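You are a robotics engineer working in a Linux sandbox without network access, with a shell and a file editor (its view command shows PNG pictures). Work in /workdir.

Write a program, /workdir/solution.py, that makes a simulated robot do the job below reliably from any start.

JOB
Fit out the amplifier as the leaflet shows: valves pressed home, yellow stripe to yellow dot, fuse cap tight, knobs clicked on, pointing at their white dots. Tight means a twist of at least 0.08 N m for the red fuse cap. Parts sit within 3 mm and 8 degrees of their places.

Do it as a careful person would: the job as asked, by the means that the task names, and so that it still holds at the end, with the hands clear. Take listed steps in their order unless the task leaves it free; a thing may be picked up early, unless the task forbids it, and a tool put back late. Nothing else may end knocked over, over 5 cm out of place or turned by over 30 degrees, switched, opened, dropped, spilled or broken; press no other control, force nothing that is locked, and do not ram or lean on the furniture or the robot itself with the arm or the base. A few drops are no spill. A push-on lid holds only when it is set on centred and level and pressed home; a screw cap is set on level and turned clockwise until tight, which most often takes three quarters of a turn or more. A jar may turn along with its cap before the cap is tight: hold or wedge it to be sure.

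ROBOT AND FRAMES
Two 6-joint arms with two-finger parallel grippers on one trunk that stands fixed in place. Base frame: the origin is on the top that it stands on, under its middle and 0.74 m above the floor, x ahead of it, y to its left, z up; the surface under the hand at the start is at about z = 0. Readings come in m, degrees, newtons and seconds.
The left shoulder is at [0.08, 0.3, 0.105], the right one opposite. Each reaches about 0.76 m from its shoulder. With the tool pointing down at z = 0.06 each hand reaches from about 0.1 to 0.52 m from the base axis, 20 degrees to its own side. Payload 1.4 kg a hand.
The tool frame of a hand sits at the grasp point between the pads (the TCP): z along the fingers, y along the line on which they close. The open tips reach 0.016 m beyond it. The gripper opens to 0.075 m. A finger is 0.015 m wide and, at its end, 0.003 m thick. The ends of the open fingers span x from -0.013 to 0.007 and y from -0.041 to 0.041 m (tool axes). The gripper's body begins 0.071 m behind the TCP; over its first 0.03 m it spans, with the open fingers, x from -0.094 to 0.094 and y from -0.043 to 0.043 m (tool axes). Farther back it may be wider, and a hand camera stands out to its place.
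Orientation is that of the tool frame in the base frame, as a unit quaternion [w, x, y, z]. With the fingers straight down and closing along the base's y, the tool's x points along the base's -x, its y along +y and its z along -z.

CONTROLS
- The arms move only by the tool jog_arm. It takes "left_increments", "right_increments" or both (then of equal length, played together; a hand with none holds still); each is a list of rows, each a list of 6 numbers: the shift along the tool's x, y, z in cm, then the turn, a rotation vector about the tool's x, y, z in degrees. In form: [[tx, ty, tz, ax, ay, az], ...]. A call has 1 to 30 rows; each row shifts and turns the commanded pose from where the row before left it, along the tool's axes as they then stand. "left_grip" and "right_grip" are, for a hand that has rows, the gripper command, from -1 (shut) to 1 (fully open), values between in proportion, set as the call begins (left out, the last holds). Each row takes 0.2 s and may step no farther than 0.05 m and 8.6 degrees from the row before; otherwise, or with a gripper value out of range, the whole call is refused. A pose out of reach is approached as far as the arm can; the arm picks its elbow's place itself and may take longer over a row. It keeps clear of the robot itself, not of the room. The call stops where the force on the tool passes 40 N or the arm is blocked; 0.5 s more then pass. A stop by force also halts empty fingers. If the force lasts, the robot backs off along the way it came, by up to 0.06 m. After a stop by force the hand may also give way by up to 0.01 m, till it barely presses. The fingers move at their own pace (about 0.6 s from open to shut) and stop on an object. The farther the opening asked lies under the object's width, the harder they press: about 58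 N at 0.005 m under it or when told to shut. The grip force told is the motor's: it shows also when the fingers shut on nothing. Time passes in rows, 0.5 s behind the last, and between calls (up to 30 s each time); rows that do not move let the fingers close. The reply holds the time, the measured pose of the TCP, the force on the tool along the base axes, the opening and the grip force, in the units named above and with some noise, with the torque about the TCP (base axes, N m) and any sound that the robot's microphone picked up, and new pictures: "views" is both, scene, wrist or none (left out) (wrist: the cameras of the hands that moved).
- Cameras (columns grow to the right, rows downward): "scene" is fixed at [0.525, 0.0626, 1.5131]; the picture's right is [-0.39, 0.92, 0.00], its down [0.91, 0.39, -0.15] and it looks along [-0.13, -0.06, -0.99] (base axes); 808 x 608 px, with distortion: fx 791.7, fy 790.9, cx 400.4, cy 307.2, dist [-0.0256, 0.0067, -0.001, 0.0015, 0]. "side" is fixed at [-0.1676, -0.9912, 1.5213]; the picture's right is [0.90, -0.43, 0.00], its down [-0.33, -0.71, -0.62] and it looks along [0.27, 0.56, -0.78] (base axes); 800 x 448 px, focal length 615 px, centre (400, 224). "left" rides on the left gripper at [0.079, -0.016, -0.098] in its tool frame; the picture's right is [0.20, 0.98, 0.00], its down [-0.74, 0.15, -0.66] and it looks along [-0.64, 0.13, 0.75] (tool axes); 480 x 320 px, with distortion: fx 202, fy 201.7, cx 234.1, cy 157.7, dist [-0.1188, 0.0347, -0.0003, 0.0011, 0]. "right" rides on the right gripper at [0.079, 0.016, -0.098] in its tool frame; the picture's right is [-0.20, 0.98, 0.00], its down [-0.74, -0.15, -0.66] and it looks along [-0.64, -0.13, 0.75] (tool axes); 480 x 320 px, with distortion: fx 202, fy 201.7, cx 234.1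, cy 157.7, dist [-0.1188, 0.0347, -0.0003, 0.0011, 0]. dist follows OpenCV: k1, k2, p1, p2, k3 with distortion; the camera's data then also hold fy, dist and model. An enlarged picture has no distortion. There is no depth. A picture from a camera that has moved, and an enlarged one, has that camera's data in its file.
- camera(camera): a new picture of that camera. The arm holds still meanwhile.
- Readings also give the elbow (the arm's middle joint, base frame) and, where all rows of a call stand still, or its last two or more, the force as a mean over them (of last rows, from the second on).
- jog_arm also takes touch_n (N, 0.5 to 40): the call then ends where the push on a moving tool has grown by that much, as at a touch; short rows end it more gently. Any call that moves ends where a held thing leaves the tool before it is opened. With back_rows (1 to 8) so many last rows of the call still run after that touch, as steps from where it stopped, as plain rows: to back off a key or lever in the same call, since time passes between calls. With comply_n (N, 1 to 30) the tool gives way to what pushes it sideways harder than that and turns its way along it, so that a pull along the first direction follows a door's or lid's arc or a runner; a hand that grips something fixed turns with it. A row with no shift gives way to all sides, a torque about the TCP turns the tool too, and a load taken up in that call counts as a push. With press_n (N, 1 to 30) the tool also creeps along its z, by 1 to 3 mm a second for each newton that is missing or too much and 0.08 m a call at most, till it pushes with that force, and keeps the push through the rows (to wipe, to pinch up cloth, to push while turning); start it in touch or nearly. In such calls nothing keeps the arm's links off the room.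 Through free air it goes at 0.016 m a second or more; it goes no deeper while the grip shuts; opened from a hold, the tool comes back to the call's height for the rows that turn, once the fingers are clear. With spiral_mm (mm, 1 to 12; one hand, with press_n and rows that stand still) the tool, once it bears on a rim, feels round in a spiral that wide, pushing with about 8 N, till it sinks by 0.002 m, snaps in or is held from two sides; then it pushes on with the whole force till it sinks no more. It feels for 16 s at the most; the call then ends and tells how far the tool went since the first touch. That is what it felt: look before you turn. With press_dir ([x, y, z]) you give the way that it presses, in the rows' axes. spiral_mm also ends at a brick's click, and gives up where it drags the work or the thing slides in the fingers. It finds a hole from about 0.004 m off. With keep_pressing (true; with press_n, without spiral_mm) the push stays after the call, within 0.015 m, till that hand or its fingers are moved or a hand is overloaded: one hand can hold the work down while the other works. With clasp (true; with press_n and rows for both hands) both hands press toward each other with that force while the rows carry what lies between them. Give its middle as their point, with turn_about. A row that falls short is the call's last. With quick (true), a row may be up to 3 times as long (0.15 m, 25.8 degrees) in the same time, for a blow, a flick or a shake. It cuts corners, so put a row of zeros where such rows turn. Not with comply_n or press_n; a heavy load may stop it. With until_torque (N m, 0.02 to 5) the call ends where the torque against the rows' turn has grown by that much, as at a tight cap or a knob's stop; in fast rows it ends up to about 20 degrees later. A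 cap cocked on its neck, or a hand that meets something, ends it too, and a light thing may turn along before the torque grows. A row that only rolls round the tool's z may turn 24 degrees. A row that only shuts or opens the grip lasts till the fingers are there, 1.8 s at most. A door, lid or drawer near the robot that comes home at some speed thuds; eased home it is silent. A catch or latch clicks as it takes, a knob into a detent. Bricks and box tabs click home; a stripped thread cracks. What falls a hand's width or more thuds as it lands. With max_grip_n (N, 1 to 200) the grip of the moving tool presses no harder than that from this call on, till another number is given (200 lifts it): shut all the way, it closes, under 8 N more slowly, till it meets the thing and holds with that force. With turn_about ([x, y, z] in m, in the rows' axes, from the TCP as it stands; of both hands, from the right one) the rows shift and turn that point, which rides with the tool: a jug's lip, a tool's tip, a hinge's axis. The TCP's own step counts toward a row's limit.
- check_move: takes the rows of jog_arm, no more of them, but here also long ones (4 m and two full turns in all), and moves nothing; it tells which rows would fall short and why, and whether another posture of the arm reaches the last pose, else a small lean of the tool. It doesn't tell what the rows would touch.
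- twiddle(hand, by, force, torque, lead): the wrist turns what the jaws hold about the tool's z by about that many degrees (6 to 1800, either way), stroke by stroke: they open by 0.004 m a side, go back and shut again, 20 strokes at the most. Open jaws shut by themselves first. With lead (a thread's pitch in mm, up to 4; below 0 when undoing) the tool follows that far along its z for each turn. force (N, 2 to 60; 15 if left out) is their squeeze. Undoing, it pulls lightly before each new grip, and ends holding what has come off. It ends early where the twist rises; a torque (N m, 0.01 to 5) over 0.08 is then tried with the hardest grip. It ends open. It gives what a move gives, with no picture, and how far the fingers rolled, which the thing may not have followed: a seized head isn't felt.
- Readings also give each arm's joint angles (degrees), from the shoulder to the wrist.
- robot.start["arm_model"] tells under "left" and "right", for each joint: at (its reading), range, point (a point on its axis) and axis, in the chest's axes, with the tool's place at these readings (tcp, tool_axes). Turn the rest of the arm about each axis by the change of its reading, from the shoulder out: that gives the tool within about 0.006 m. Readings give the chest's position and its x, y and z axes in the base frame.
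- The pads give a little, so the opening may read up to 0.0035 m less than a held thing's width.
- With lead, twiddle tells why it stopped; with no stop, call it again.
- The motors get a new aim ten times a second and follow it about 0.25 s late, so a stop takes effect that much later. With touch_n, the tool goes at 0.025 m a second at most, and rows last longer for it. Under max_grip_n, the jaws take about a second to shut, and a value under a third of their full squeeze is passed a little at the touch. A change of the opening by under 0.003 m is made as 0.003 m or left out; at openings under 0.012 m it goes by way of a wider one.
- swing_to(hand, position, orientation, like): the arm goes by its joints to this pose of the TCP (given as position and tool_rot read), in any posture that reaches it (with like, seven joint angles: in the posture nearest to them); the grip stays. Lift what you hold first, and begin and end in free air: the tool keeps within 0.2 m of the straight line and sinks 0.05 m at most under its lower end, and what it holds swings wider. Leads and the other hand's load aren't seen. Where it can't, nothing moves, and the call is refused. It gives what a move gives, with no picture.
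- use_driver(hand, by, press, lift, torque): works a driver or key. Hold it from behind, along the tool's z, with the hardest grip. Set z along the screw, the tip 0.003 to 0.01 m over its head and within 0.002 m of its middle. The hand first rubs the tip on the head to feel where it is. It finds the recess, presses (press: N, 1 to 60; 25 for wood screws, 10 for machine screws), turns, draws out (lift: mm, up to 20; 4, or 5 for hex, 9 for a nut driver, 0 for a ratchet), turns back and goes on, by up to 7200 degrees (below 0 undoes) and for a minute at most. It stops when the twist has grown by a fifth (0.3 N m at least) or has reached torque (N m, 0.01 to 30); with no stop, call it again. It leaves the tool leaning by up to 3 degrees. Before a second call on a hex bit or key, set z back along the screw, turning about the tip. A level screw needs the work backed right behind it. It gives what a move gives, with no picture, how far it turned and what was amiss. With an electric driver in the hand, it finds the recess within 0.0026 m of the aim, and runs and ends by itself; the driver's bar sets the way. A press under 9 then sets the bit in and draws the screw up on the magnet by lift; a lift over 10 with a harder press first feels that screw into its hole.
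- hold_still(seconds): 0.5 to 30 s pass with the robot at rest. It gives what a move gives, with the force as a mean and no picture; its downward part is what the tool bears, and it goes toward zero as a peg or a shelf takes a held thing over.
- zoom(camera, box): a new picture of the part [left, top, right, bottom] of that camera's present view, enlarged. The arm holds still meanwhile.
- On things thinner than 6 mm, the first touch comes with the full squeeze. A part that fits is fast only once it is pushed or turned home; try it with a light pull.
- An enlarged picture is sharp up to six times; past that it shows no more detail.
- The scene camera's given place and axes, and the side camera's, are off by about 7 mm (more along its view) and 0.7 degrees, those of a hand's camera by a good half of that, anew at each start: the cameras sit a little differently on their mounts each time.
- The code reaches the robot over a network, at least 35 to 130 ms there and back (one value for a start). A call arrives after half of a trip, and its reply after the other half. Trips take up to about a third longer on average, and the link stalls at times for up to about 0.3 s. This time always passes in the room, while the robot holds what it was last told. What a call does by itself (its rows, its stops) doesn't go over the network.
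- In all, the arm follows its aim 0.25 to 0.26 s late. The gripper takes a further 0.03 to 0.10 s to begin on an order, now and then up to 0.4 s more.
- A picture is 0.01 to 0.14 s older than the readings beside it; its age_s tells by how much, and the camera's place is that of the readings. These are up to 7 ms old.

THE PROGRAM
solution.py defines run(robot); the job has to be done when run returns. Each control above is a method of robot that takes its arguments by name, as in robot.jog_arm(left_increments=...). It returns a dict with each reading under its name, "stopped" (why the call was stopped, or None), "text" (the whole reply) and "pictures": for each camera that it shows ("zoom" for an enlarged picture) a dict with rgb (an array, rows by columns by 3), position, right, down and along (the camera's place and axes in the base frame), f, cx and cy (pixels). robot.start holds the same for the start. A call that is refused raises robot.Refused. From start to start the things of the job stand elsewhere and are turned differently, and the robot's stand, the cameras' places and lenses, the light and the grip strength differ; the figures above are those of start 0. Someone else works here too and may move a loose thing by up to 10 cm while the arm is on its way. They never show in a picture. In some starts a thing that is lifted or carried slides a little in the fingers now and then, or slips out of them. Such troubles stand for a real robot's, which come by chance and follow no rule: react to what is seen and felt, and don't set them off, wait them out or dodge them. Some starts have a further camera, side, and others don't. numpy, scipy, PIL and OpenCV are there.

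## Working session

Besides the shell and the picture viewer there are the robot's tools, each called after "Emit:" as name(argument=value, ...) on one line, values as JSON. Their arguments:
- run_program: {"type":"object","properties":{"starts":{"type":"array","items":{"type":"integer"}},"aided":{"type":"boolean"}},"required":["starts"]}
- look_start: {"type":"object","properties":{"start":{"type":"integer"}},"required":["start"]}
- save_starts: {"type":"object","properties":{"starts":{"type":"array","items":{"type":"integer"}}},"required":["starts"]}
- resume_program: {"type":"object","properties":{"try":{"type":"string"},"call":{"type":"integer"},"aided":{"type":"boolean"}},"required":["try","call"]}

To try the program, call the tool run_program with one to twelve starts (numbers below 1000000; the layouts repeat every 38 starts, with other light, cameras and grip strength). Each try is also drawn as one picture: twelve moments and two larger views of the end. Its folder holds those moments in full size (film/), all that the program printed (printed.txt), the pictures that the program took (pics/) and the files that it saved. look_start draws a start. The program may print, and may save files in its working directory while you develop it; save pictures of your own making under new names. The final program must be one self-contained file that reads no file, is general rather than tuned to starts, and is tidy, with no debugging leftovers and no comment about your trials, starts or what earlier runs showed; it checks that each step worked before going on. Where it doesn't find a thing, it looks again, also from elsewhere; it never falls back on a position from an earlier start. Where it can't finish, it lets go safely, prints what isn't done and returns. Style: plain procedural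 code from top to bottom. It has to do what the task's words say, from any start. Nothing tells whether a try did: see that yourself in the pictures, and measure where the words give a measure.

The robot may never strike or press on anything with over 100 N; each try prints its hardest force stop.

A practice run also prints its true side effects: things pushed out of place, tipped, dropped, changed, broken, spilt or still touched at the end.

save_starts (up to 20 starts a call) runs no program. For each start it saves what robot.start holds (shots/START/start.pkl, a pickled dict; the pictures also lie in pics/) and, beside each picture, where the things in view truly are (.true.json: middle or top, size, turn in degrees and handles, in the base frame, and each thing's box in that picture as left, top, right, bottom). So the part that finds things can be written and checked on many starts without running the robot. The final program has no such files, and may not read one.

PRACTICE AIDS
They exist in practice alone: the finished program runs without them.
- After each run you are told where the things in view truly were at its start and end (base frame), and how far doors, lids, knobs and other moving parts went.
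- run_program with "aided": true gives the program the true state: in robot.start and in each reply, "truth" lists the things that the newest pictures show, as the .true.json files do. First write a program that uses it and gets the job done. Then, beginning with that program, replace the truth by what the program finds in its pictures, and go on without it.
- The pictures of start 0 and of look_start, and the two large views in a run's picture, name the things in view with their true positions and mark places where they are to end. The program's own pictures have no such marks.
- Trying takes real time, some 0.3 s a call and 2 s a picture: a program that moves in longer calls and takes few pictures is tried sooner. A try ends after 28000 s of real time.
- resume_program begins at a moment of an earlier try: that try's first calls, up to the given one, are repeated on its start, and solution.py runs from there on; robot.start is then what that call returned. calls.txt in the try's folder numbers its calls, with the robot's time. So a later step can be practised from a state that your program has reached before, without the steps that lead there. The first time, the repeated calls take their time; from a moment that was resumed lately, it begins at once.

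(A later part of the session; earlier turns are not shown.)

```bash
cd /workdir; for s in 14 29; do echo "-- $s"; awk -F'[][]' '$2<(('$s'==14)?432:330)' runs/050_start$s/log.txt | cut -c1-135 | grep -vE "spin|view " | head -42; done
```

```text
-- 14
[13]   resync left [ 0.2 -0.2  0.3  0.3 -0.   0.9] [ 0.  -0.   0.   0.2  0.1  0.5]
[84] RSS 253 before scan
[84] scan scene ca63 ca59 ca74 ta71 fu70 fa66 kn63 ta58 ta56 sh55 sh79 ta67 missing ['knob']
[88] inspect tall 2 [(0.67)] 0.67 exact ((1.0), (0.44), 80)  | err [-2.   1.2  0. ] lean 92/92
[92] inspect tall 2 [(0.63)] 0.63 exact ((1.0), (0.57), 81)  | err [-3.6  0.4  0.1] lean 92/92
[96] inspect tall 2 [(0.26)] 0.26 unseen ((0.01), (0.88), -159)  | err [ -3.1  17.8 -22.8] lean 92/0
[100]   resync left [-0.5  0.1  0.3  0.2  0.5 -0.9] [-0.2  0.   0.2 -0.   0.2 -0.1]
[101] inspect short 2 [(0.22)] 0.25 unseen ((0.25), (0.61), 79)  | err [ -5.3   8.9 -14.4] lean 79/0
[107] inspect tall 3 [(0.41)] 0.44 unseen ((0.29), (0.09), 104)  | err [ -4.   22.9 -31.2] lean 87/0
[111] inspect fat 2 [(0.55)] 0.55 exact ((0.86), (0.36), 61)  | err [-3.4 -0.4 -0.9] lean 98/98
[114] inspect can 1 [(0.63)] 0.63 unseen 0  | err [-1.1  1.4 -0.5] lean 0/0
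[124] inspect cap 1 [(0.72)] 0.72 unseen 0  | err [-0.7  1.2 -0. ] lean 0/0
[126] inspect fuse 1 [(0.64)] 0.64 unseen 0  | err [-0.1  0.1 -0. ] lean 0/0
[128] inspect can 1 [(0.64)] 0.64 unseen 0  | err [ 0.5 -0.8 -0.5] lean 0/0
[145] scan scene kn57 sh50 ta48 missing ['knob']
[150] inspect tall 2 [(0.24)] 0.25 unseen ((0.35), (0.38), -140)  | err [ 45.7 138.6  -4.9] lean 81/92
[154] inspect short 2 [(0.28)] 0.31 unseen ((0.25), (0.91), -117)  | err [  4.8 -11.  -14.2] lean 89/0
[157]   resync right [ 1.1 -0.3  0.3  0.3 -0.5  1.1] [ 0.3 -0.2  0.3  0.1 -0.3  0.2]
[168] scan right ta31 sh39 missing ['knob']
[180] inspect short 3 [(0.25)] 0.25 unseen ((0.01), (0.75), -138)  | err [-14.4  22.8  -7.7] lean 92/0
[183]   resync left [ 0.2  0.5 -1.   0.5 -0.1  0.1] [ 0.1 -0.1  0.  -0.  -0.  -0.1]
[195] scan left sh57 ta46 missing ['knob']
[201] inspect tall 2 [(0.17)] 0.19 unseen ((0.0), (0.75), 82)  | err [27.5 -1.8 -7.3] lean 24/0
[204]   resync right [ 0.3 -1.   1.6 -1.   0.   0.4] [ 0.1 -0.7  0.5 -0.6 -0.   0.2]
[212] scan right ta44 missing ['knob']
[216] inspect tall 2 [(0.25)] 0.26 unseen ((0.0), (-0.96), 0)  | err [ 167.8 -385.2  -46.6] lean 85/0
[218]   resync right [ 0.2 -0.8  0.9 -0.3 -0.2  0. ] [ 0.3 -0.2  0.   0.  -0.2 -0.1]
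[231] scan right ta43 missing ['knob']
[235] inspect tall 2 [(0.09)] 0.11 unseen ((0.0), (-0.5), 0)  | err [ 133.1 -669.1  -40.1] lean 82/0
[238]   resync left [-0.6 -0.5  0.7 -1.1 -0.2 -1.3] [-0.1 -0.   0.1 -0.1 -0.3 -0.2]
[251] scan left  missing ['tall', 'knob']
[259] scan right ta49 missing ['knob']
[263] inspect tall 2 [(0.18)] 0.24 unseen ((0.0), (-0.94), 0)  | err [  73.4 -906.8  -40. ] lean 91/0
[273] scan left ta50 missing ['knob']
[276]   resync right [-0.2  1.  -0.9  0.   0.4 -0.1] [-0.2  0.3 -0.1 -0.   0.3 -0.1]
[279] inspect tall 2 [(0.16)] 0.17 unseen ((0.0), (-0.87), 0)  | err [ 257.2 -868.9  -42. ] lean 95/0
[282]   resync left [-0.4 -0.3  0.2 -0.6 -0.3 -1. ] [-0.2 -0.1  0.1 -0.1 -0.3 -0.1]
[292] scan left ta49 missing ['knob']
[298]   resync right [ 0.  -0.7  0.9 -0.6 -0.1  0.1] [ 0.1 -0.4  0.4 -0.5 -0.1  0.1]
[301] inspect tall 3 [(0.36)] 0.37 unseen ((0.0), (0.41), 0)  | err [-218.6  -68.6   31.9] lean 14/92
[317] scan left ta59 missing ['knob']
[327] inspect tall 4 [(0.39)] 0.40 unseen ((0.01), (0.43), -18)  | err [-213.5  -49.1   23.7] lean 19/92
-- 29
[36]   resync left [ 0.3 -0.1  1.2 -1.3 -0.2  0.4] [ 0.  -0.2  0.2 -0.3 -0.   0. ]
[39]   resync right [-0.3 -0.6  2.  -1.1  0.4  0.1] [-0.1 -0.4  0.3 -0.2  0.3  0.1]
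[46]   resync right [-0.   0.7 -0.8  0.5  0.4 -0.5] [-0.1  0.5 -0.5  0.5  0.4 -0.7]
[85] RSS 243 before scan
[85] scan scene ca64 kn77 kn70 kn68 ta67 ca51 sh64 fa63 ca62 fu62 ta63 ta47 ta47 missing ['large block', 'short']
[94] inspect tall 4 [(0.57)] 0.57 exact ((1.0), (0.4), 0)  | err [ 0.7 -0.1  1.1] lean 92/92
[96]   resync left [-0.7 -0.6  0.   0.1  0.1 -1.3] [-0.3 -0.3  0.1 -0.1  0.  -0.8]
[99] inspect tall 2 [(0.2)] 0.29 unseen ((0.18), (0.17), 103)  | err [ 18.5  -4.1 -10.5] lean 34/0
[103] inspect tall 2 [(0.27)] 0.33 unseen ((0.48), (0.68), -77)  | err [-15.5 -21.6 -44. ] lean 91/0
[105]   resync left [ 0.5 -0.9  1.7 -0.7 -0.   0.5] [ 0.2 -0.4 -0.1  0.2 -0.   0.1]
[108] inspect fat 2 [(0.58)] 0.58 exact ((1.0), (0.5), 77)  | err [-0.4  1.2  1.3] lean 98/98
[119] inspect short 2 [(0.65)] 0.65 unseen ((0.03), (-0.03), -68)  | err [-1.6  0.9 -0.1] lean 96/96
[123] inspect tall 2 [(0.25)] 0.26 unseen ((0.0), (-0.5), 0)  | err [ -30.9 -412.4   11.2] lean 91/0
[127]   resync left [-0.2  0.5 -1.4  0.9  0.1 -0.2] [-0.1  0.1  0.  -0.1  0.  -0.1]
[131] inspect can 1 [(0.64)] 0.64 unseen 0  | err [-0.3  0.5 -0.5] lean 0/0
[135]   resync left [ 0.2  0.5 -0.8  0.5 -0.3  0.2] [ 0.1  0.3 -0.2  0.1 -0.3  0.1]
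[136] inspect cap 1 [(0.77)] 0.77 unseen 0  | err [-2.5 -0.6  0. ] lean 0/0
[140] inspect fuse 1 [(0.5)] 0.58 unseen 0  | err [-2.   0.3 -0. ] lean 0/0
[142]   resync right [-0.   0.3 -1.   0.8 -0.1  0. ] [-0.   0.1 -0.2  0.2 -0.1  0. ]
[145] inspect can 1 [(0.57)] 0.57 unseen 0  | err [-3.5 -0.4 -0.5] lean 0/0
[147]   resync left [ 0.9  0.3 -0.6  0.6 -0.3  0.9] [ 0.   0.2 -0.4  0.4  0.   0. ]
[163] scan scene ta49 ta46 ta44 missing ['large block', 'short']
[170] inspect tall 3 [(0.31)] 0.31 exact ((0.54), (0.45), 150)  | err [ 10.5 308.2  -0.3] lean 88/92
[174] inspect tall 2 [(0.3)] 0.29 unseen ((0.3), (0.69), -102)  | err [  4.6 -24.5 -42.7] lean 89/0
[178] inspect tall 2 [(0.14)] 0.14 unseen ((0.07), (0.19), 113)  | err [ 12.8  13.  -43.9] lean 69/0
[185] scan left  missing ['large block', 'tall', 'short']
[195] scan left  missing ['large block', 'tall', 'short']
[212] scan right  missing ['large block', 'tall', 'short']
[214]   resync right [ 0.9  0.3  0.5 -0.4 -0.5  0.9] [-0.   0.3  0.1 -0.1 -0.1  0. ]
[221] scan left ta47 ta42 missing ['large block', 'tall', 'short']
[225]   resync left [-0.3  0.1  0.1  0.5  0.4 -0.9] [-0.3  0.1  0.1  0.5  0.4 -0.9]
[228] inspect tall 3 [(0.33)] 0.34 unseen ((0.03), (0.12), -81)  | err [-30.8  -1.1 -30.2] lean 88/0
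[234] inspect tall 3 [(0.36)] 0.36 unseen ((0.02), (0.81), -108)  | err [ 23.8 -12.  -38.1] lean 86/0
[246] scan left sh45 ta43 ta41 missing ['large block', 'tall']
[250] inspect short 2 [(0.3)] 0.29 unseen ((0.25), (0.97), 122)  | err [  2.1  11.8 -23.1] lean 92/0
[252]   resync left [-0.1  0.7 -1.1  0.3  0.4 -0.4] [-0.1  0.2 -0.2  0.2  0.2 -0.2]
[259] inspect tall 3 [(0.34)] 0.34 unseen ((0.0), (-0.57), 0)  | err [-209.4  -36.7  -22. ] lean 22/0
[263]   resync left [ 0.2  0.7 -1.   0.8 -0.2  0.3] [ 0.1  0.3 -0.3  0.2 -0.1  0.1]
[266] inspect tall 2 [(0.08)] 0.09 unseen ((0.0), (-0.89), 0)  | err [226.4 -92.4 -39.7] lean 95/0
[268]   resync left [-0.9  0.2  0.2 -0.4  0.2 -0.9] [-0.2  0.1 -0.  -0.1  0.1 -0.4]
[275] scan right ta46 missing ['large block', 'tall', 'short']
[279] inspect tall 2 [(0.24)] 0.25 unseen ((0.0), (-0.97), 0)  | err [  48.3 -926.7  -40.4] lean 90/0
```

View /workdir/runs/050_start29/film.png

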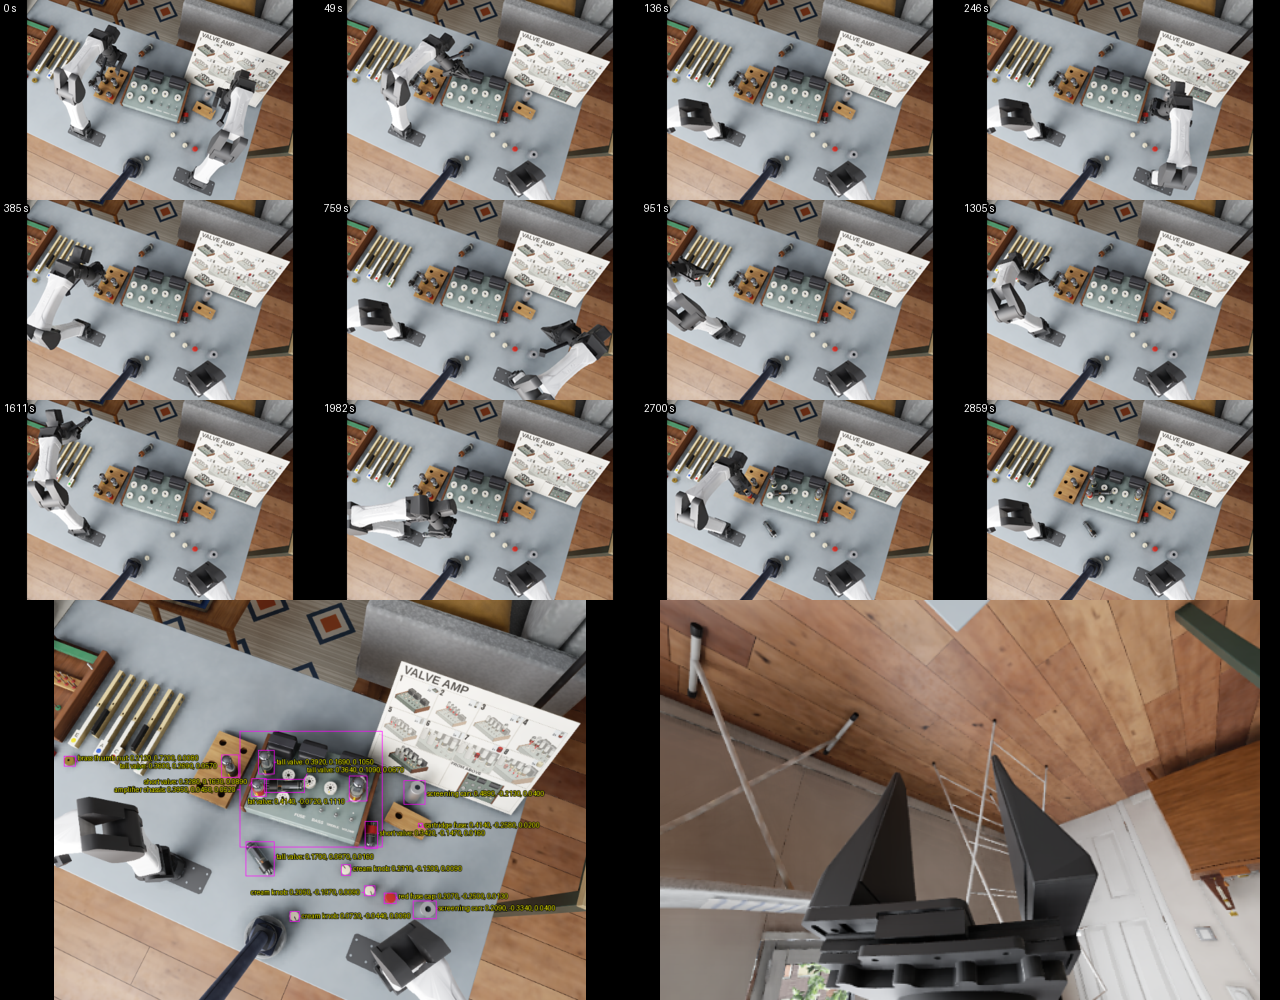

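```bash
cd /workdir; ls; ls src old runs | head -120; wc -l src/*.py; cat tools/build.sh
```

```text
__pycache__
data
dev
old
pics
runs
shots
solution.py
src
start0
tools
view
old:
ctx7
e1.py
e2.py
e3.py
e4.py
g1.py
g_planning_v1.py
kin0.py
solution_048.py
src_042
src_045
src_045b
src_048

runs:
003_start1
004_start0
005_start0
005_start38
006_start0
007_start0
008_start0
009_start0
009_start10
010_start1
010_start10
010_start11
010_start12
010_start2
010_start3
010_start4
010_start5
010_start6
010_start7
010_start8
010_start9
011_start0
011_start3
012_start0
012_start3
013_start0
013_start3
014_start3
015_start3
016_start3
017_start3
018_start3
019_start3
020_start3
021_start3
022_start3
023_start3
024_start38
024_start39
024_start40
024_start41
024_start42
024_start43
024_start44
024_start45
024_start46
024_start47
024_start48
024_start49
025_start38
025_start39
026_start39
027_start38
027_start39
028_start38
028_start39
029_start38
029_start39
030_start38
030_start39
031_start38
031_start39
032_start38
032_start43
033_start41
033_start44
034_start41
035_start50
035_start51
035_start52
035_start53
035_start54
035_start55
035_start56
035_start57
035_start58
035_start59
035_start60
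035_start61
036_start50
036_start51
036_start52
036_start53
036_start54
036_start55
036_start56
036_start57
036_start58
036_start59
036_start60
036_start61
037_start50
038_start50
039_start56
040_start40
040_start42
040_start43
040_start47
040_start48
040_start51
040_start60
040_start67
040_start68
040_start69
   195 src/a_geometry.py
   186 src/b_world.py
   225 src/c_motion.py
   278 src/d_cameras.py
   205 src/e_outline.py
   417 src/f_finding.py
   308 src/g_planning.py
   153 src/h_survey.py
   439 src/i_handling.py
    51 src/y_setup.py
   135 src/z_run.py
  2592 total
#!/bin/sh
# build.sh [dev script]: concatenate the modules (plus harness and a dev main) into solution.py; without one, drop the "# dev" lines
cd /workdir
if [ -n "$1" ]; then cat src/[a-z]_*.py dev/harness.py dev/$1.py > solution.py; else cat src/[a-z]_*.py | grep -v '# dev$' > solution.py; fi
python3 -m py_compile solution.py && wc -l solution.py
```

```bash
cd /workdir; cat src/f_finding.py
```

```text
# ---------------------------------------------------------------- finding things

# Ranges of log brightness, log red over green and log green over blue, against the table's grey.
COLOURS = {
    "dull": ((-9, 0.1), (-0.25, 0.42), (-0.25, 0.42)),
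    "red": ((-9, 9), (0.75, 9), (-0.3, 0.5)),
    "brown": ((-1.8, -0.2), (0.37, 0.85), (0.2, 0.85)),
    "wood": ((-1.3, 0.4), (0.12, 0.5), (0.2, 0.7)),
    "cream": ((-0.2, 9), (0.0, 0.2), (0.05, 0.24)),
    "plain": ((-9, 9), (-0.2, 0.16), (-0.2, 0.14)),
}
# Coloured stretches of each part in mm: from and to which height, radius, and by which radius the colour has ended.
PATCHES = {
    "tall": [("black", 2, 19.5, 15.7, 21), ("glassy", 26, 86, 14, 23)],
    "short": [("red", 2, 19.5, 15.7, 21), ("glassy", 26, 54, 13, 22)],
    "fat": [("brown", 2, 19.5, 15.7, 21), ("glassy", 26, 96, 15, 30)],
    "can": [("spot", 79, 79, 4.5, 12)],
    "knob": [("cream", 3, 16, 12, 18)],
    "cap": [("red", 3, 23, 12.5, 19)],
}
STOCK = {"large block": 1, "small block": 1, "tall": 4, "fat": 1, "short": 2, "can": 2, "fuse": 1, "cap": 1, "knob": 3}
WORK_AREA = lattice(np.arange(0, 0.72, 0.003), np.arange(-0.78, 0.78, 0.003), [0])
TILES = lattice(np.arange(0.1, 0.75, 0.2), np.arange(-0.6, 0.65, 0.2), [0])
LEANS = {"tall": (92, 25), "short": (97, 30), "fat": (98, 83, 25)}
BORES = {"knob": (3.5, 8), "cap": (7, 10.5)}  # the radii in mm of the hole underneath and of the face round it


def table_grey(view, logs):
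    """The table's colour in a picture of log colours: the commonest among the near greys."""
    table = sample(view, WORK_AREA[::23], logs)
    table = table[np.isfinite(table[:, 0])]
    table = table if len(table) > 30 else logs[::6, ::6].reshape(-1, 3)
    table = table[np.ptp(table, axis=1) <= max(0.4, np.percentile(np.ptp(table, axis=1), 10))]
    grey = np.median(table[table.mean(1) >= np.percentile(table.mean(1), 30)], 0)
    for width in (0.1, 0.06, 0.04):
        off = table - grey
        grey += np.average(off, 0, np.exp(-(np.ptp(off, axis=1) / width) ** 2 - (off.mean(1) / 0.3) ** 2) + 1e-12)
    return grey


def colour_maps(view):
    """How much each pixel of a view has each colour, from 0 to 255."""
    logs = np.log(cv2.GaussianBlur(np.float32(view.rgb), (0, 0), 0.6) + 12)
    red, green, blue = cv2.split(logs - table_grey(view, logs))
    light = (red + green + blue) / 3
    maps = dict.fromkeys(COLOURS, 1.0)
    for colour, ranges in COLOURS.items():
        for tint, (low, high), soft in zip((light, red - green, green - blue), ranges, (0.3, 0.06, 0.05)):
            maps[colour] *= np.clip(np.minimum(tint - low, high - tint) / soft + 0.5, 0, 1)
    width = max(3 * MM * view.f / view.pose[2, 3] * -view.pose[2, 2], 1.2)
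    grain = cv2.GaussianBlur(np.abs(light - cv2.GaussianBlur(light, (0, 0), width)), (0, 0), width)
    raised = cv2.morphologyEx(light, cv2.MORPH_TOPHAT, np.ones((int(6 * width) * 2 + 1,) * 2))
    dull, plain = maps.pop("dull"), maps.pop("plain")
    maps.update(glassy=np.clip(grain / 0.1 - 0.2, 0, 1) * dull, black=np.clip(-light / 0.9 - 0.25, 0, 1) * dull,
                spot=np.clip((cv2.GaussianBlur(light, (0, 0), 3 * width) - light) / 0.15 - 0.3, 0, 1),
                table=plain * ((raised < 0.2) | (light < 0.1)))
    maps = {colour: np.uint8(255 * image) for colour, image in maps.items()}
    for base in ("black", "brown", "red"):  # closed over the stripe and over highlights
        maps[base] = cv2.morphologyEx(maps[base], cv2.MORPH_CLOSE, np.ones((int(width) * 2 + 3,) * 2))
    return maps


def coloured(view, colour, points):
    """How much a view has a colour at these points, from 0 to 1; NaN outside the picture."""
    view.colours = view.colours or colour_maps(view)
    return sample(view, points, view.colours[colour]) / 255


def share(view, colour, points):
    """The share of each set of points (..., m, 3) that falls on a colour."""
    return np.nan_to_num(coloured(view, colour, points)).mean(-1)


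def rings(radius, heights, count=12):
    angles, z = lattice(np.arange(count) * 2 * np.pi / count, heights).T
    return np.c_[radius * np.cos(angles), radius * np.sin(angles), z] * MM


def probes(kind, pose):
    """For each colour of a thing, points in its frame that show it and points round about that do not."""
    if kind in HOLES:
        half, along = SOLIDS[kind][0][1], (-0.8, -0.4, 0, 0.4, 0.8)
        edge = np.vstack([lattice(along, (-1, 1), [0]), lattice((-1, 1), along, [0])])
        return [("wood", edge * (half - 5 * MM) + BLOCK_TOP * UP, edge * (half + 8 * MM) + BLOCK_TOP * UP)]
    found = []
    for colour, bottom, top, radius, beyond in PATCHES[kind]:
        level = rings(1, [0]) / MM @ pose[:3, :3]
        outside = (level * beyond + np.outer((top + bottom) / 2 + (top - bottom) * 0.3 * level[:, 2], UP)) * MM
        inside = rings(0.7 * radius, np.linspace(bottom + 1, top - 1, 3 + int((top - bottom) / 20)), 6)
        found.append((colour, inside, outside[np.abs(level[:, 2]) < 0.8]))
    return found


def contrast(view, kind, poses):
    """How well the colours of a thing stand out at each of some poses that lean alike, up to 1."""
    scores = [share(view, colour, carry(poses, inside)) * (1 - 0.8 * share(view, colour, carry(poses, outside)))
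              for colour, inside, outside in probes(kind, poses[0])]
    return np.prod(scores, 0) ** (1 / len(scores))


def resting(kind, tilt):
    """The pose of a thing that rests at a tilt on the plane z = 0, its middle over the origin."""
    if not tilt:
        return np.eye(4)
    pose = turn(1, tilt) @ shift(-HEIGHT[kind] / 2 * UP)
    profile = np.array([(radius, 0, z) for z0, r0, z1, r1, _ in SIDES[kind] for z, radius in ((z0, r0), (z1, r1))]
                       + [(radius, 0, z) for z, radius, _ in RIMS[kind]]) * MM
    return lifted(pose, -carry(pose, profile)[:, 2].min())


def ground(points):
    """Height of the table, a block or the chassis under each point."""
    heights = np.zeros(len(points))
    for item in S.things:
        if item.kind == "chassis" or item.kind in HOLES:
            over = (np.abs(carry(inverse(item.pose), points)[:, :2]) < SOLIDS[item.kind][0][1][:2]).all(1)
            heights[over] = PLATE if item is S.chassis else BLOCK_TOP
    return heights


def guesses(view, kind, tilt, places):
    """Poses at a tilt at which a picture's colours suggest a thing, the best first."""
    rest, block, things = resting(kind, tilt), kind in HOLES, solid_things() + fixed_things()
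    colour, inside, _ = probes(kind, rest)[0]
    key = carry(rest, inside.mean(0))
    steep = 0 < tilt < 60 * DEG
    spots = places + np.outer(0 if block or steep else ground(places), UP)
    probe = key[2] * UP + rings(22 if block else 3, [0], 5)
    spots = spots[in_batches(lambda some: share(view, colour, some[:, None] + probe), spots, 10000) > 0.4]
    spots = spots[in_sight(view, spots + key[2] * UP, things)]
    inner, outer = (spots[:, None] + key[2] * UP + rings(radius, [0]) for radius in ((22, 110) if block else (3, 30)))
    merit = share(view, colour, inner) * (1 - share(view, colour, outer)) ** 0.5
    spots = spots[np.argsort(-merit)[:min((merit > 0.3).sum(), 3000)]]
    angles = np.arange(0, 180, 4) if block else np.arange(0, 360, 9) if tilt else np.zeros(1)
    turned = turn(2, angles * DEG) @ shift(-key * [1, 1, 0]) @ rest
    poses = (np.float32(shift(spots)) @ np.float32(turned[:, None])).reshape(-1, 4, 4)
    scores = in_batches(lambda some: contrast(view, kind, some), poses) if len(poses) else np.zeros(0)
    poses, kept = poses[np.argsort(-scores)[:min((scores > 0.25).sum(), 20000)]], []
    depth = overlap(kind, poses, things)
    poses = poses[(depth < 8 * MM) & ((depth > -9 * MM) | (not steep))]  # a steep valve leans on something
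    while len(poses) and len(kept) < (4 if block else 4 + STOCK[kind] * (10 if tilt > 1 else 3)):
        kept.append(from_vector(to_vector(poses[0])))
        ends = carry(inverse(poses[0]) @ poses, np.outer([0, HEIGHT[kind]], UP))
        poses = poses[length((ends - ends[0]) * [1, 1, 0.7]).max(1) > (0.02 if block else 0.014)]
    return kept


def oblongs(view, kind, spot):
    """Merits and poses round a spot at which a picture's edges suggest a part that lies on its side."""
    radius, half = SOLIDS[kind][0][2], HEIGHT[kind] / 2
    step, angles, merits = np.sqrt(radius * MM) / 2.5, np.arange(0, 180, 9) * DEG, []
    places, cells = plane_points(shift(spot), 0.1 + half, step), plane_points(np.eye(4), 1.3 * half, step)[..., :2]
    places[..., 2] = radius + ground(places.reshape(-1, 3)).reshape(places.shape[:2]) * (kind == "fuse")
    slope = np.stack(np.gradient(ndimage.gaussian_filter(np.log(sample(view, places).mean(-1) + 25), 0.8)), -1)
    for axes in turn(2, angles)[:, :2, :2]:
        strength = np.nan_to_num(np.abs(slope @ axes))
        strength = np.maximum(strength - 0.7 * strength[..., ::-1], 0)
        strength = np.float32(strength / (strength + 0.04))
        edges = [(0, (end * half, 0), (1.5 * step, 0.8 * radius)) for end in (-1, 1)]
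        edges += [(1, centre, (0.3 * half, step)) for centre in lattice((-0.7 * half, 0.7 * half), (-radius, radius))]
        strips = [(way, (np.abs(cells @ axes - centre) < size).all(-1)) for way, centre, size in edges]
        backing = [cv2.filter2D(strength[..., way], -1, strip / strip.sum()) + 0.1 for way, strip in strips]
        merits.append(np.prod(backing, 0))
    merits = np.array(merits) ** (1 / 6)
    k, i, j = np.nonzero((merits == ndimage.maximum_filter(merits, (5, 7, 7), mode="wrap")) & (merits > 0.4))
    poses = shift(places[i, j] - radius * UP) @ turn(2, angles[k]) @ resting(kind, np.pi / 2)
    return [(merit, pose) for merit, pose, place in zip(merits[k, i, j], poses, places[i, j])
            if np.abs(place - spot)[:2].max() < 0.102 and overlap(kind, pose, solid_things() + fixed_things()) < 2 * MM]


def solid_things(*spared):
    spared = [getattr(item, "stands_for", item) for item in spared]
    return [item for item in S.things if item.kind != "clutter" and not any(item is other for other in spared)]


def tipped(pose):
    return abs(pose[2, 2]) < np.cos(10 * DEG)


def refit(item, views, spread, height=0.0):
    """Fit a resting thing to pictures; returns how well its edges and its colour agree with them.

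    It keeps its height and lean unless a doubt of the `height` is given.
    """
    axis, lies = item.pose[:3, 2], tipped(item.pose)
    frame = shift(middle(item)) @ turn(2, np.arctan2(axis[1], axis[0]))
    swivel = spread / 0.1 if item.kind in HOLES else 2 * spread / HEIGHT[item.kind] * lies
    tipping = (1.5 * DEG if item.home else 0.75 * swivel * (height > 0)) * (item.kind in VALVES)
    doubt = np.maximum([spread * (1 + lies), spread, height, tipping * (lean(item.pose) < 1), tipping, swivel], 1e-6)
    item.pose, edges = fit_outline(item, views, frame, doubt, solid_things(item))
    return edges * np.clip(0.6 + 0.7 * colour_match(item, views), 0, 1)


def settle(item, views, spread, height):
    """Refit a thing from several starts round about and keep the best."""
    steps = np.vstack([np.zeros(3), rings(3 * spread / MM, [0], 6)])
    trials = [stand_in(item, pose=shift(step) @ item.pose) for step in steps]
    scores = [refit(trial, views, spread, height) for trial in trials]
    item.pose = trials[np.argmax(scores)].pose
    return refit(item, views, 1.5 * MM, height)


def slack(item):
    """The doubt of a loose thing's height: none if it stands, some if it lies and may lean on something."""
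    return 1.2 * MM * tipped(item.pose)


def colour_match(item, views):
    """The share of a thing's visible face that has its main colour."""
    if item.kind == "fuse" or (item.kind == "can" and lean(item.pose) > 1):
        return 1.0
    colour, points, _ = probes(item.kind, item.pose)[0]
    inward = points
    if item.kind not in HOLES:
        _, bottom, top, radius, _ = PATCHES[item.kind][0]
        points, inward = (rings(radius + extra, np.linspace(bottom, top, 5), 24) for extra in (0.5, -0.8))
    points, inward, others = carry(item.pose, points), carry(item.pose, inward), solid_things(item)
    values = np.concatenate([coloured(view, colour, inward)[facing(view, points, item) & in_sight(view, points, others)]
                             for view in views])
    return np.nansum(values) / (np.isfinite(values).sum() + 2)


def overlap(kind, poses, things):
    """How deep a thing at one or more poses reaches into any of these things."""
    heights = np.linspace(0.2, 0.8, 5) * HEIGHT[kind]
    radii = np.minimum(0.8 * SOLIDS[kind][0][2], 0.8 * np.minimum(heights, heights[::-1]))
    return -gap(carry(poses, np.outer(heights, UP)), radii, things, -1.0, 0.01)


def enlarged(views, spot):
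    """An enlarged view round a spot: one of these, or a new one, which is added."""
    for view in views[1:]:
        if length(view.spot - spot) < MM:
            return view
    views.append(look(views[0].camera, around(spot, 0.17 if views[0].camera == "scene" else 0.12)))
    views[-1].spot = spot
    return views[-1]


def closer(views, item):
    """An enlarged view that shows a thing well, if the first of these views shows it at all."""
    points = around(corners(item), 8 * MM)
    for view in views[1:]:
        if (np.abs(project(view, points) / view.size - 0.5) < 0.5).all():
            return view
    return enlarged(views, np.round(middle(item), 1)) if in_sight(views[0], points).any() else views[0]


def fallen(views, kind):
    """Poses in which a part other than a valve may lie on its side."""
    if kind in ("knob", "cap"):
        return [pose @ turn(2, angle) @ resting(kind, np.pi / 2)
                for pose in guesses(views[0], kind, 0, WORK_AREA) for angle in np.arange(0, 180, 30) * DEG]
    near = length(TILES - views[0].pose[:3, 3]) < (2 if views[0].camera == "scene" else 0.5)
    found = [entry for spot in TILES[near] if in_sight(views[0], spot + rings(70, [0])).mean() > 0.3
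             for entry in oblongs(enlarged(views, spot), kind, spot)]
    poses = [pose for _, pose in sorted(found, key=lambda entry: -entry[0])[:20]]
    return poses + [reversed_pose(kind, pose) for pose in poses if kind == "can"]


def left_in_sockets(kind):
    """Poses in which a valve may have stayed behind in a socket, short of home."""
    poses = [lifted(S.chassis.pose @ seat, height) for other, seat in seats() if other == kind
             for height in (3 * MM, 8 * MM)]
    return [pose for pose in poses if overlap(kind, pose, solid_things()) < 3 * MM]


def candidates(views, kind, odd):
    """Things of a kind that may be in these views; if asked also in `odd` poses, as after a fall."""
    if kind == "fuse":
        poses = [item.pose @ shift(FUSE_HOLE - 14 * MM * UP) for item in S.things if item.kind == "small block"]
    else:
        poses = [pose for tilt in LEANS.get(kind, [0]) if odd or not 0 < tilt < 60
                 for pose in guesses(views[0], kind, tilt * DEG, WORK_AREA[::2 if kind in HOLES else 1])]
    if kind == "small block":
        poses += [pose @ turn(2, np.pi) for pose in poses]
    if kind == "tall":  # dark all over, so that its ends are easily mistaken
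        poses += [pose @ shift(0.078 * UP) @ turn(0, np.pi) for pose in poses if lean(pose) > 60 * DEG]
    if odd and kind in S.strayed:
        poses += left_in_sockets(kind) if kind in VALVES else fallen(views, kind)
    return [thing(kind, pose) for pose in poses]


def holes():
    return [item.pose @ shift(hole) for item in S.things if item.kind in HOLES for hole in HOLES[item.kind]]


def best_valve(pose, views, spread):
    """The kind of valve that best explains the pictures at a pose, and its score."""
    trials = [thing(kind, pose) for kind in VALVES]
    scores = [refit(trial, views, spread) + 0.08 * (missing(trial.kind) > 0) for trial in trials]
    return trials[np.argmax(scores)], max(scores)


def find_in_holes(views):
    """Add the valves that cover holes of the blocks."""
    found = []
    for hole in holes():
        rim, view = carry(hole, rings(13, [0.5], 24)), closer(views, thing("short", hole))
        if share(view, "wood", rim) < 0.6:
            found.append(best_valve(hole, [view], 1.5 * MM))
    for item, score in sorted(found, key=lambda entry: -entry[1]):
        seen = in_sight(views[0], carry(item.pose, rings(13, [0.5], 24)), solid_things())
        if score > 0.25 and overlap(item.kind, item.pose, solid_things()) < 3 * MM and seen.mean() > 0.3:
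            item.score = score  # dev
            S.things.append(item)


def missing(kind):
    return max(STOCK[kind] - sum(item.kind == kind for item in S.things), 0)


def alike(item, other, distance):
    """Whether two things are of one kind and lie much the same."""
    return (item.kind == other.kind and length(middle(other) - middle(item)) < distance
            and (item.kind in VALVES or abs(item.pose[:3, 2] @ other.pose[:3, 2]) > 0.9))


def find(views, kinds, needed, odd=False):
    """Add what these views show of the things that are missing."""
    found = []
    for kind in filter(missing, kinds):
        for item in candidates(views, kind, odd):
            view = closer(views, item)
            score = refit(item, [view], 3 * MM, slack(item))
            known = (any(best > score and alike(item, other, 4 * MM) for best, other in found)
                     or any(alike(item, other, 0.015) for other in S.ghosts))
            if score > 0.2 if kind in HOLES else score > 0.4 and not known:
                score = settle(item, [view], (1 if kind == "fuse" and tipped(item.pose) else 3) * MM, slack(item))
                found.append((score, item))
    for score, item in sorted(found, key=lambda entry: -entry[0]):
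        score -= 0.15 * (item.kind == "can")  # much else looks a little like one
        others = [other for other in solid_things() if item.kind != "fuse" or other.kind not in HOLES]
        if score > needed and missing(item.kind) and overlap(item.kind, item.pose, others) < 3 * MM:
            item.score = score  # dev
            S.things.append(item)


def reversed_pose(kind, pose):
    return pose @ shift(HEIGHT[kind] * UP) @ turn(0, np.pi)


def turn_right_way(item, views):
    """Turn a part end for end if its dark hole shows at the other end, or not at its own; returns whether it did."""
    inner, outer = BORES[item.kind]
    disc, signs = np.vstack([rings(inner * scale, [-0.3]) for scale in (0.3, 0.6, 0.9)]), 0.0
    for view in views:
        for pose, sign in ((item.pose, 1), (reversed_pose(item.kind, item.pose), -1)):
            hole, face = carry(pose, disc), carry(pose, rings(outer, [-0.3]))
            if (facing(view, hole, item) & in_sight(view, hole, solid_things(item))).mean() > 0.7:
                dark = (sample(view, hole).mean(1) < 0.75 * np.nanmedian(sample(view, face).mean(1))).mean()
                signs += sign * min(dark - 0.22, 0.22) * (pose[:3, 2] @ unit(view.pose[:3, 3] - hole[0])) ** 2
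    item.signs = signs  # dev
    if signs < 0:
        item.pose, item.mark = reversed_pose(item.kind, item.pose), "unseen"
    return signs < 0


def map_clutter(view):
    """Map what stands on the table besides the job's own things."""
    origin = shift([0, -0.8, 0])
    shape = np.rint(2 * SOLIDS["clutter"][0][1][:2] / CELL).astype(int)
    cells = carry(origin, lattice(np.arange(shape[0]), np.arange(shape[1]), [0]) * CELL)
    taken = np.all([coloured(view, "table", cells + z * UP) < 0.5 for z in (0.006, 0.018)], 0)
    known = solid_things() + fixed_things()
    for z in (0.002, 0.018):
        taken[taken] = in_batches(lambda some: (gap(toward_eye(view, some), 0.0, known, -1.0, 0.01) > 4 * MM)
                                  & in_sight(view, some), cells[taken] + z * UP)
    taken = ndimage.binary_closing(ndimage.binary_opening(taken.reshape(shape), np.ones((3, 3))), np.ones((19, 19)))
    distance = (ndimage.distance_transform_edt(~taken) - ndimage.distance_transform_edt(taken)) * CELL
    S.things = solid_things() + [thing("clutter", origin, map=distance)]


def stripe_profile(item, view, spins):
    """How yellow a valve's base is at each spin, and how squarely that side faces the camera."""
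    poses = item.pose @ turn(2, spins)
    points = carry(poses, lattice([16.4], [0], np.linspace(2, 19, 8)) * MM)
    rays = unit(view.pose[:3, 3] - points.mean(1))
    square, across = (poses[:, :3, 0] * rays).sum(1), unit(np.cross(rays, item.pose[:3, 2]))
    seen = in_sight(view, points.reshape(-1, 3), solid_things(item)).reshape(len(spins), -1) & (square > -0.05)[:, None]
    aside = (poses[:, :3, 0] * across).sum(1)[:, None, None]
    beyond = points + across[:, None] * (20 * np.sign(aside) - 16.4 * aside) * MM  # just past the base's edge
    red, green, blue = np.moveaxis(np.nan_to_num(sample(view, np.stack([points, beyond]))) + 10, -1, 0)
    beside = np.percentile(green[0][seen] if seen.any() else green[0], 25)
    yellow, behind = np.clip([np.log(green / beside) / 0.5, (red / blue - 1.1) / 0.2,
                              ((green - blue) / np.maximum(red - blue, 1) - 0.55) / 0.15], 0, 1).prod(0)
    yellow *= 1 - behind * (np.abs(aside[:, 0]) > 0.85)
    return (yellow * seen).sum(1) / np.maximum(seen.sum(1), 4), square


def pointer_profile(item, view, spins):
    """How plainly a dark line runs over a knob's top at each spin, and how squarely the top faces the camera."""
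    line = lattice(np.arange(-3, 3.1, 0.25), np.linspace(2.5, 10, 8), [18.2])[:, [1, 0, 2]] * MM
    points = carry(item.pose @ turn(2, spins), line)
    seen = in_sight(view, points.reshape(-1, 3), solid_things(item)).reshape(len(spins), -1, 8)[:, 8:-8]
    light = np.log(np.nan_to_num(sample(view, points)).mean(-1) + 15).reshape(len(spins), -1, 8)
    ridge = np.minimum(light[:, :-16], light[:, 16:]) - ndimage.uniform_filter1d(light, 7, axis=1)[:, 8:-8]
    square = item.pose[:3, 2] @ unit(view.pose[:3, 3] - middle(item)) - 0.25
    return (ridge * seen).mean(2).max(1), np.full(len(spins), square)


def measure_spin(item, view):
    """Turn a valve or knob about its axis so that its mark lies toward +x; False if the mark does not show."""
    spins = np.arange(0, 360, 1.5) * DEG
    profile, square = (pointer_profile if item.kind == "knob" else stripe_profile)(item, view, spins)
    profile = ndimage.gaussian_filter1d(profile, 1.5, mode="wrap")
    offsets = wrap(spins - spins[profile.argmax()])
    crest = np.maximum(profile - 0.5 * profile.max(), 1e-9) * (np.abs(offsets) < 25 * DEG)
    plain = np.average(square, weights=crest) > (0.28 if profile.max() > 0.9 else 0.35)
    item.profile = round(profile.max(), 2), round(np.average(square, weights=crest), 2), round(wrap(spins[profile.argmax()] + np.average(offsets, weights=crest)) / DEG)  # dev
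    shows = profile.max() > (0.5 if item.kind == "knob" else 0.68)
    if shows and (plain or item.mark == "unseen"):
        item.pose = item.pose @ turn(2, spins[profile.argmax()] + np.average(offsets, weights=crest))
        item.mark = "exact" if plain else "rough"
    return shows
```

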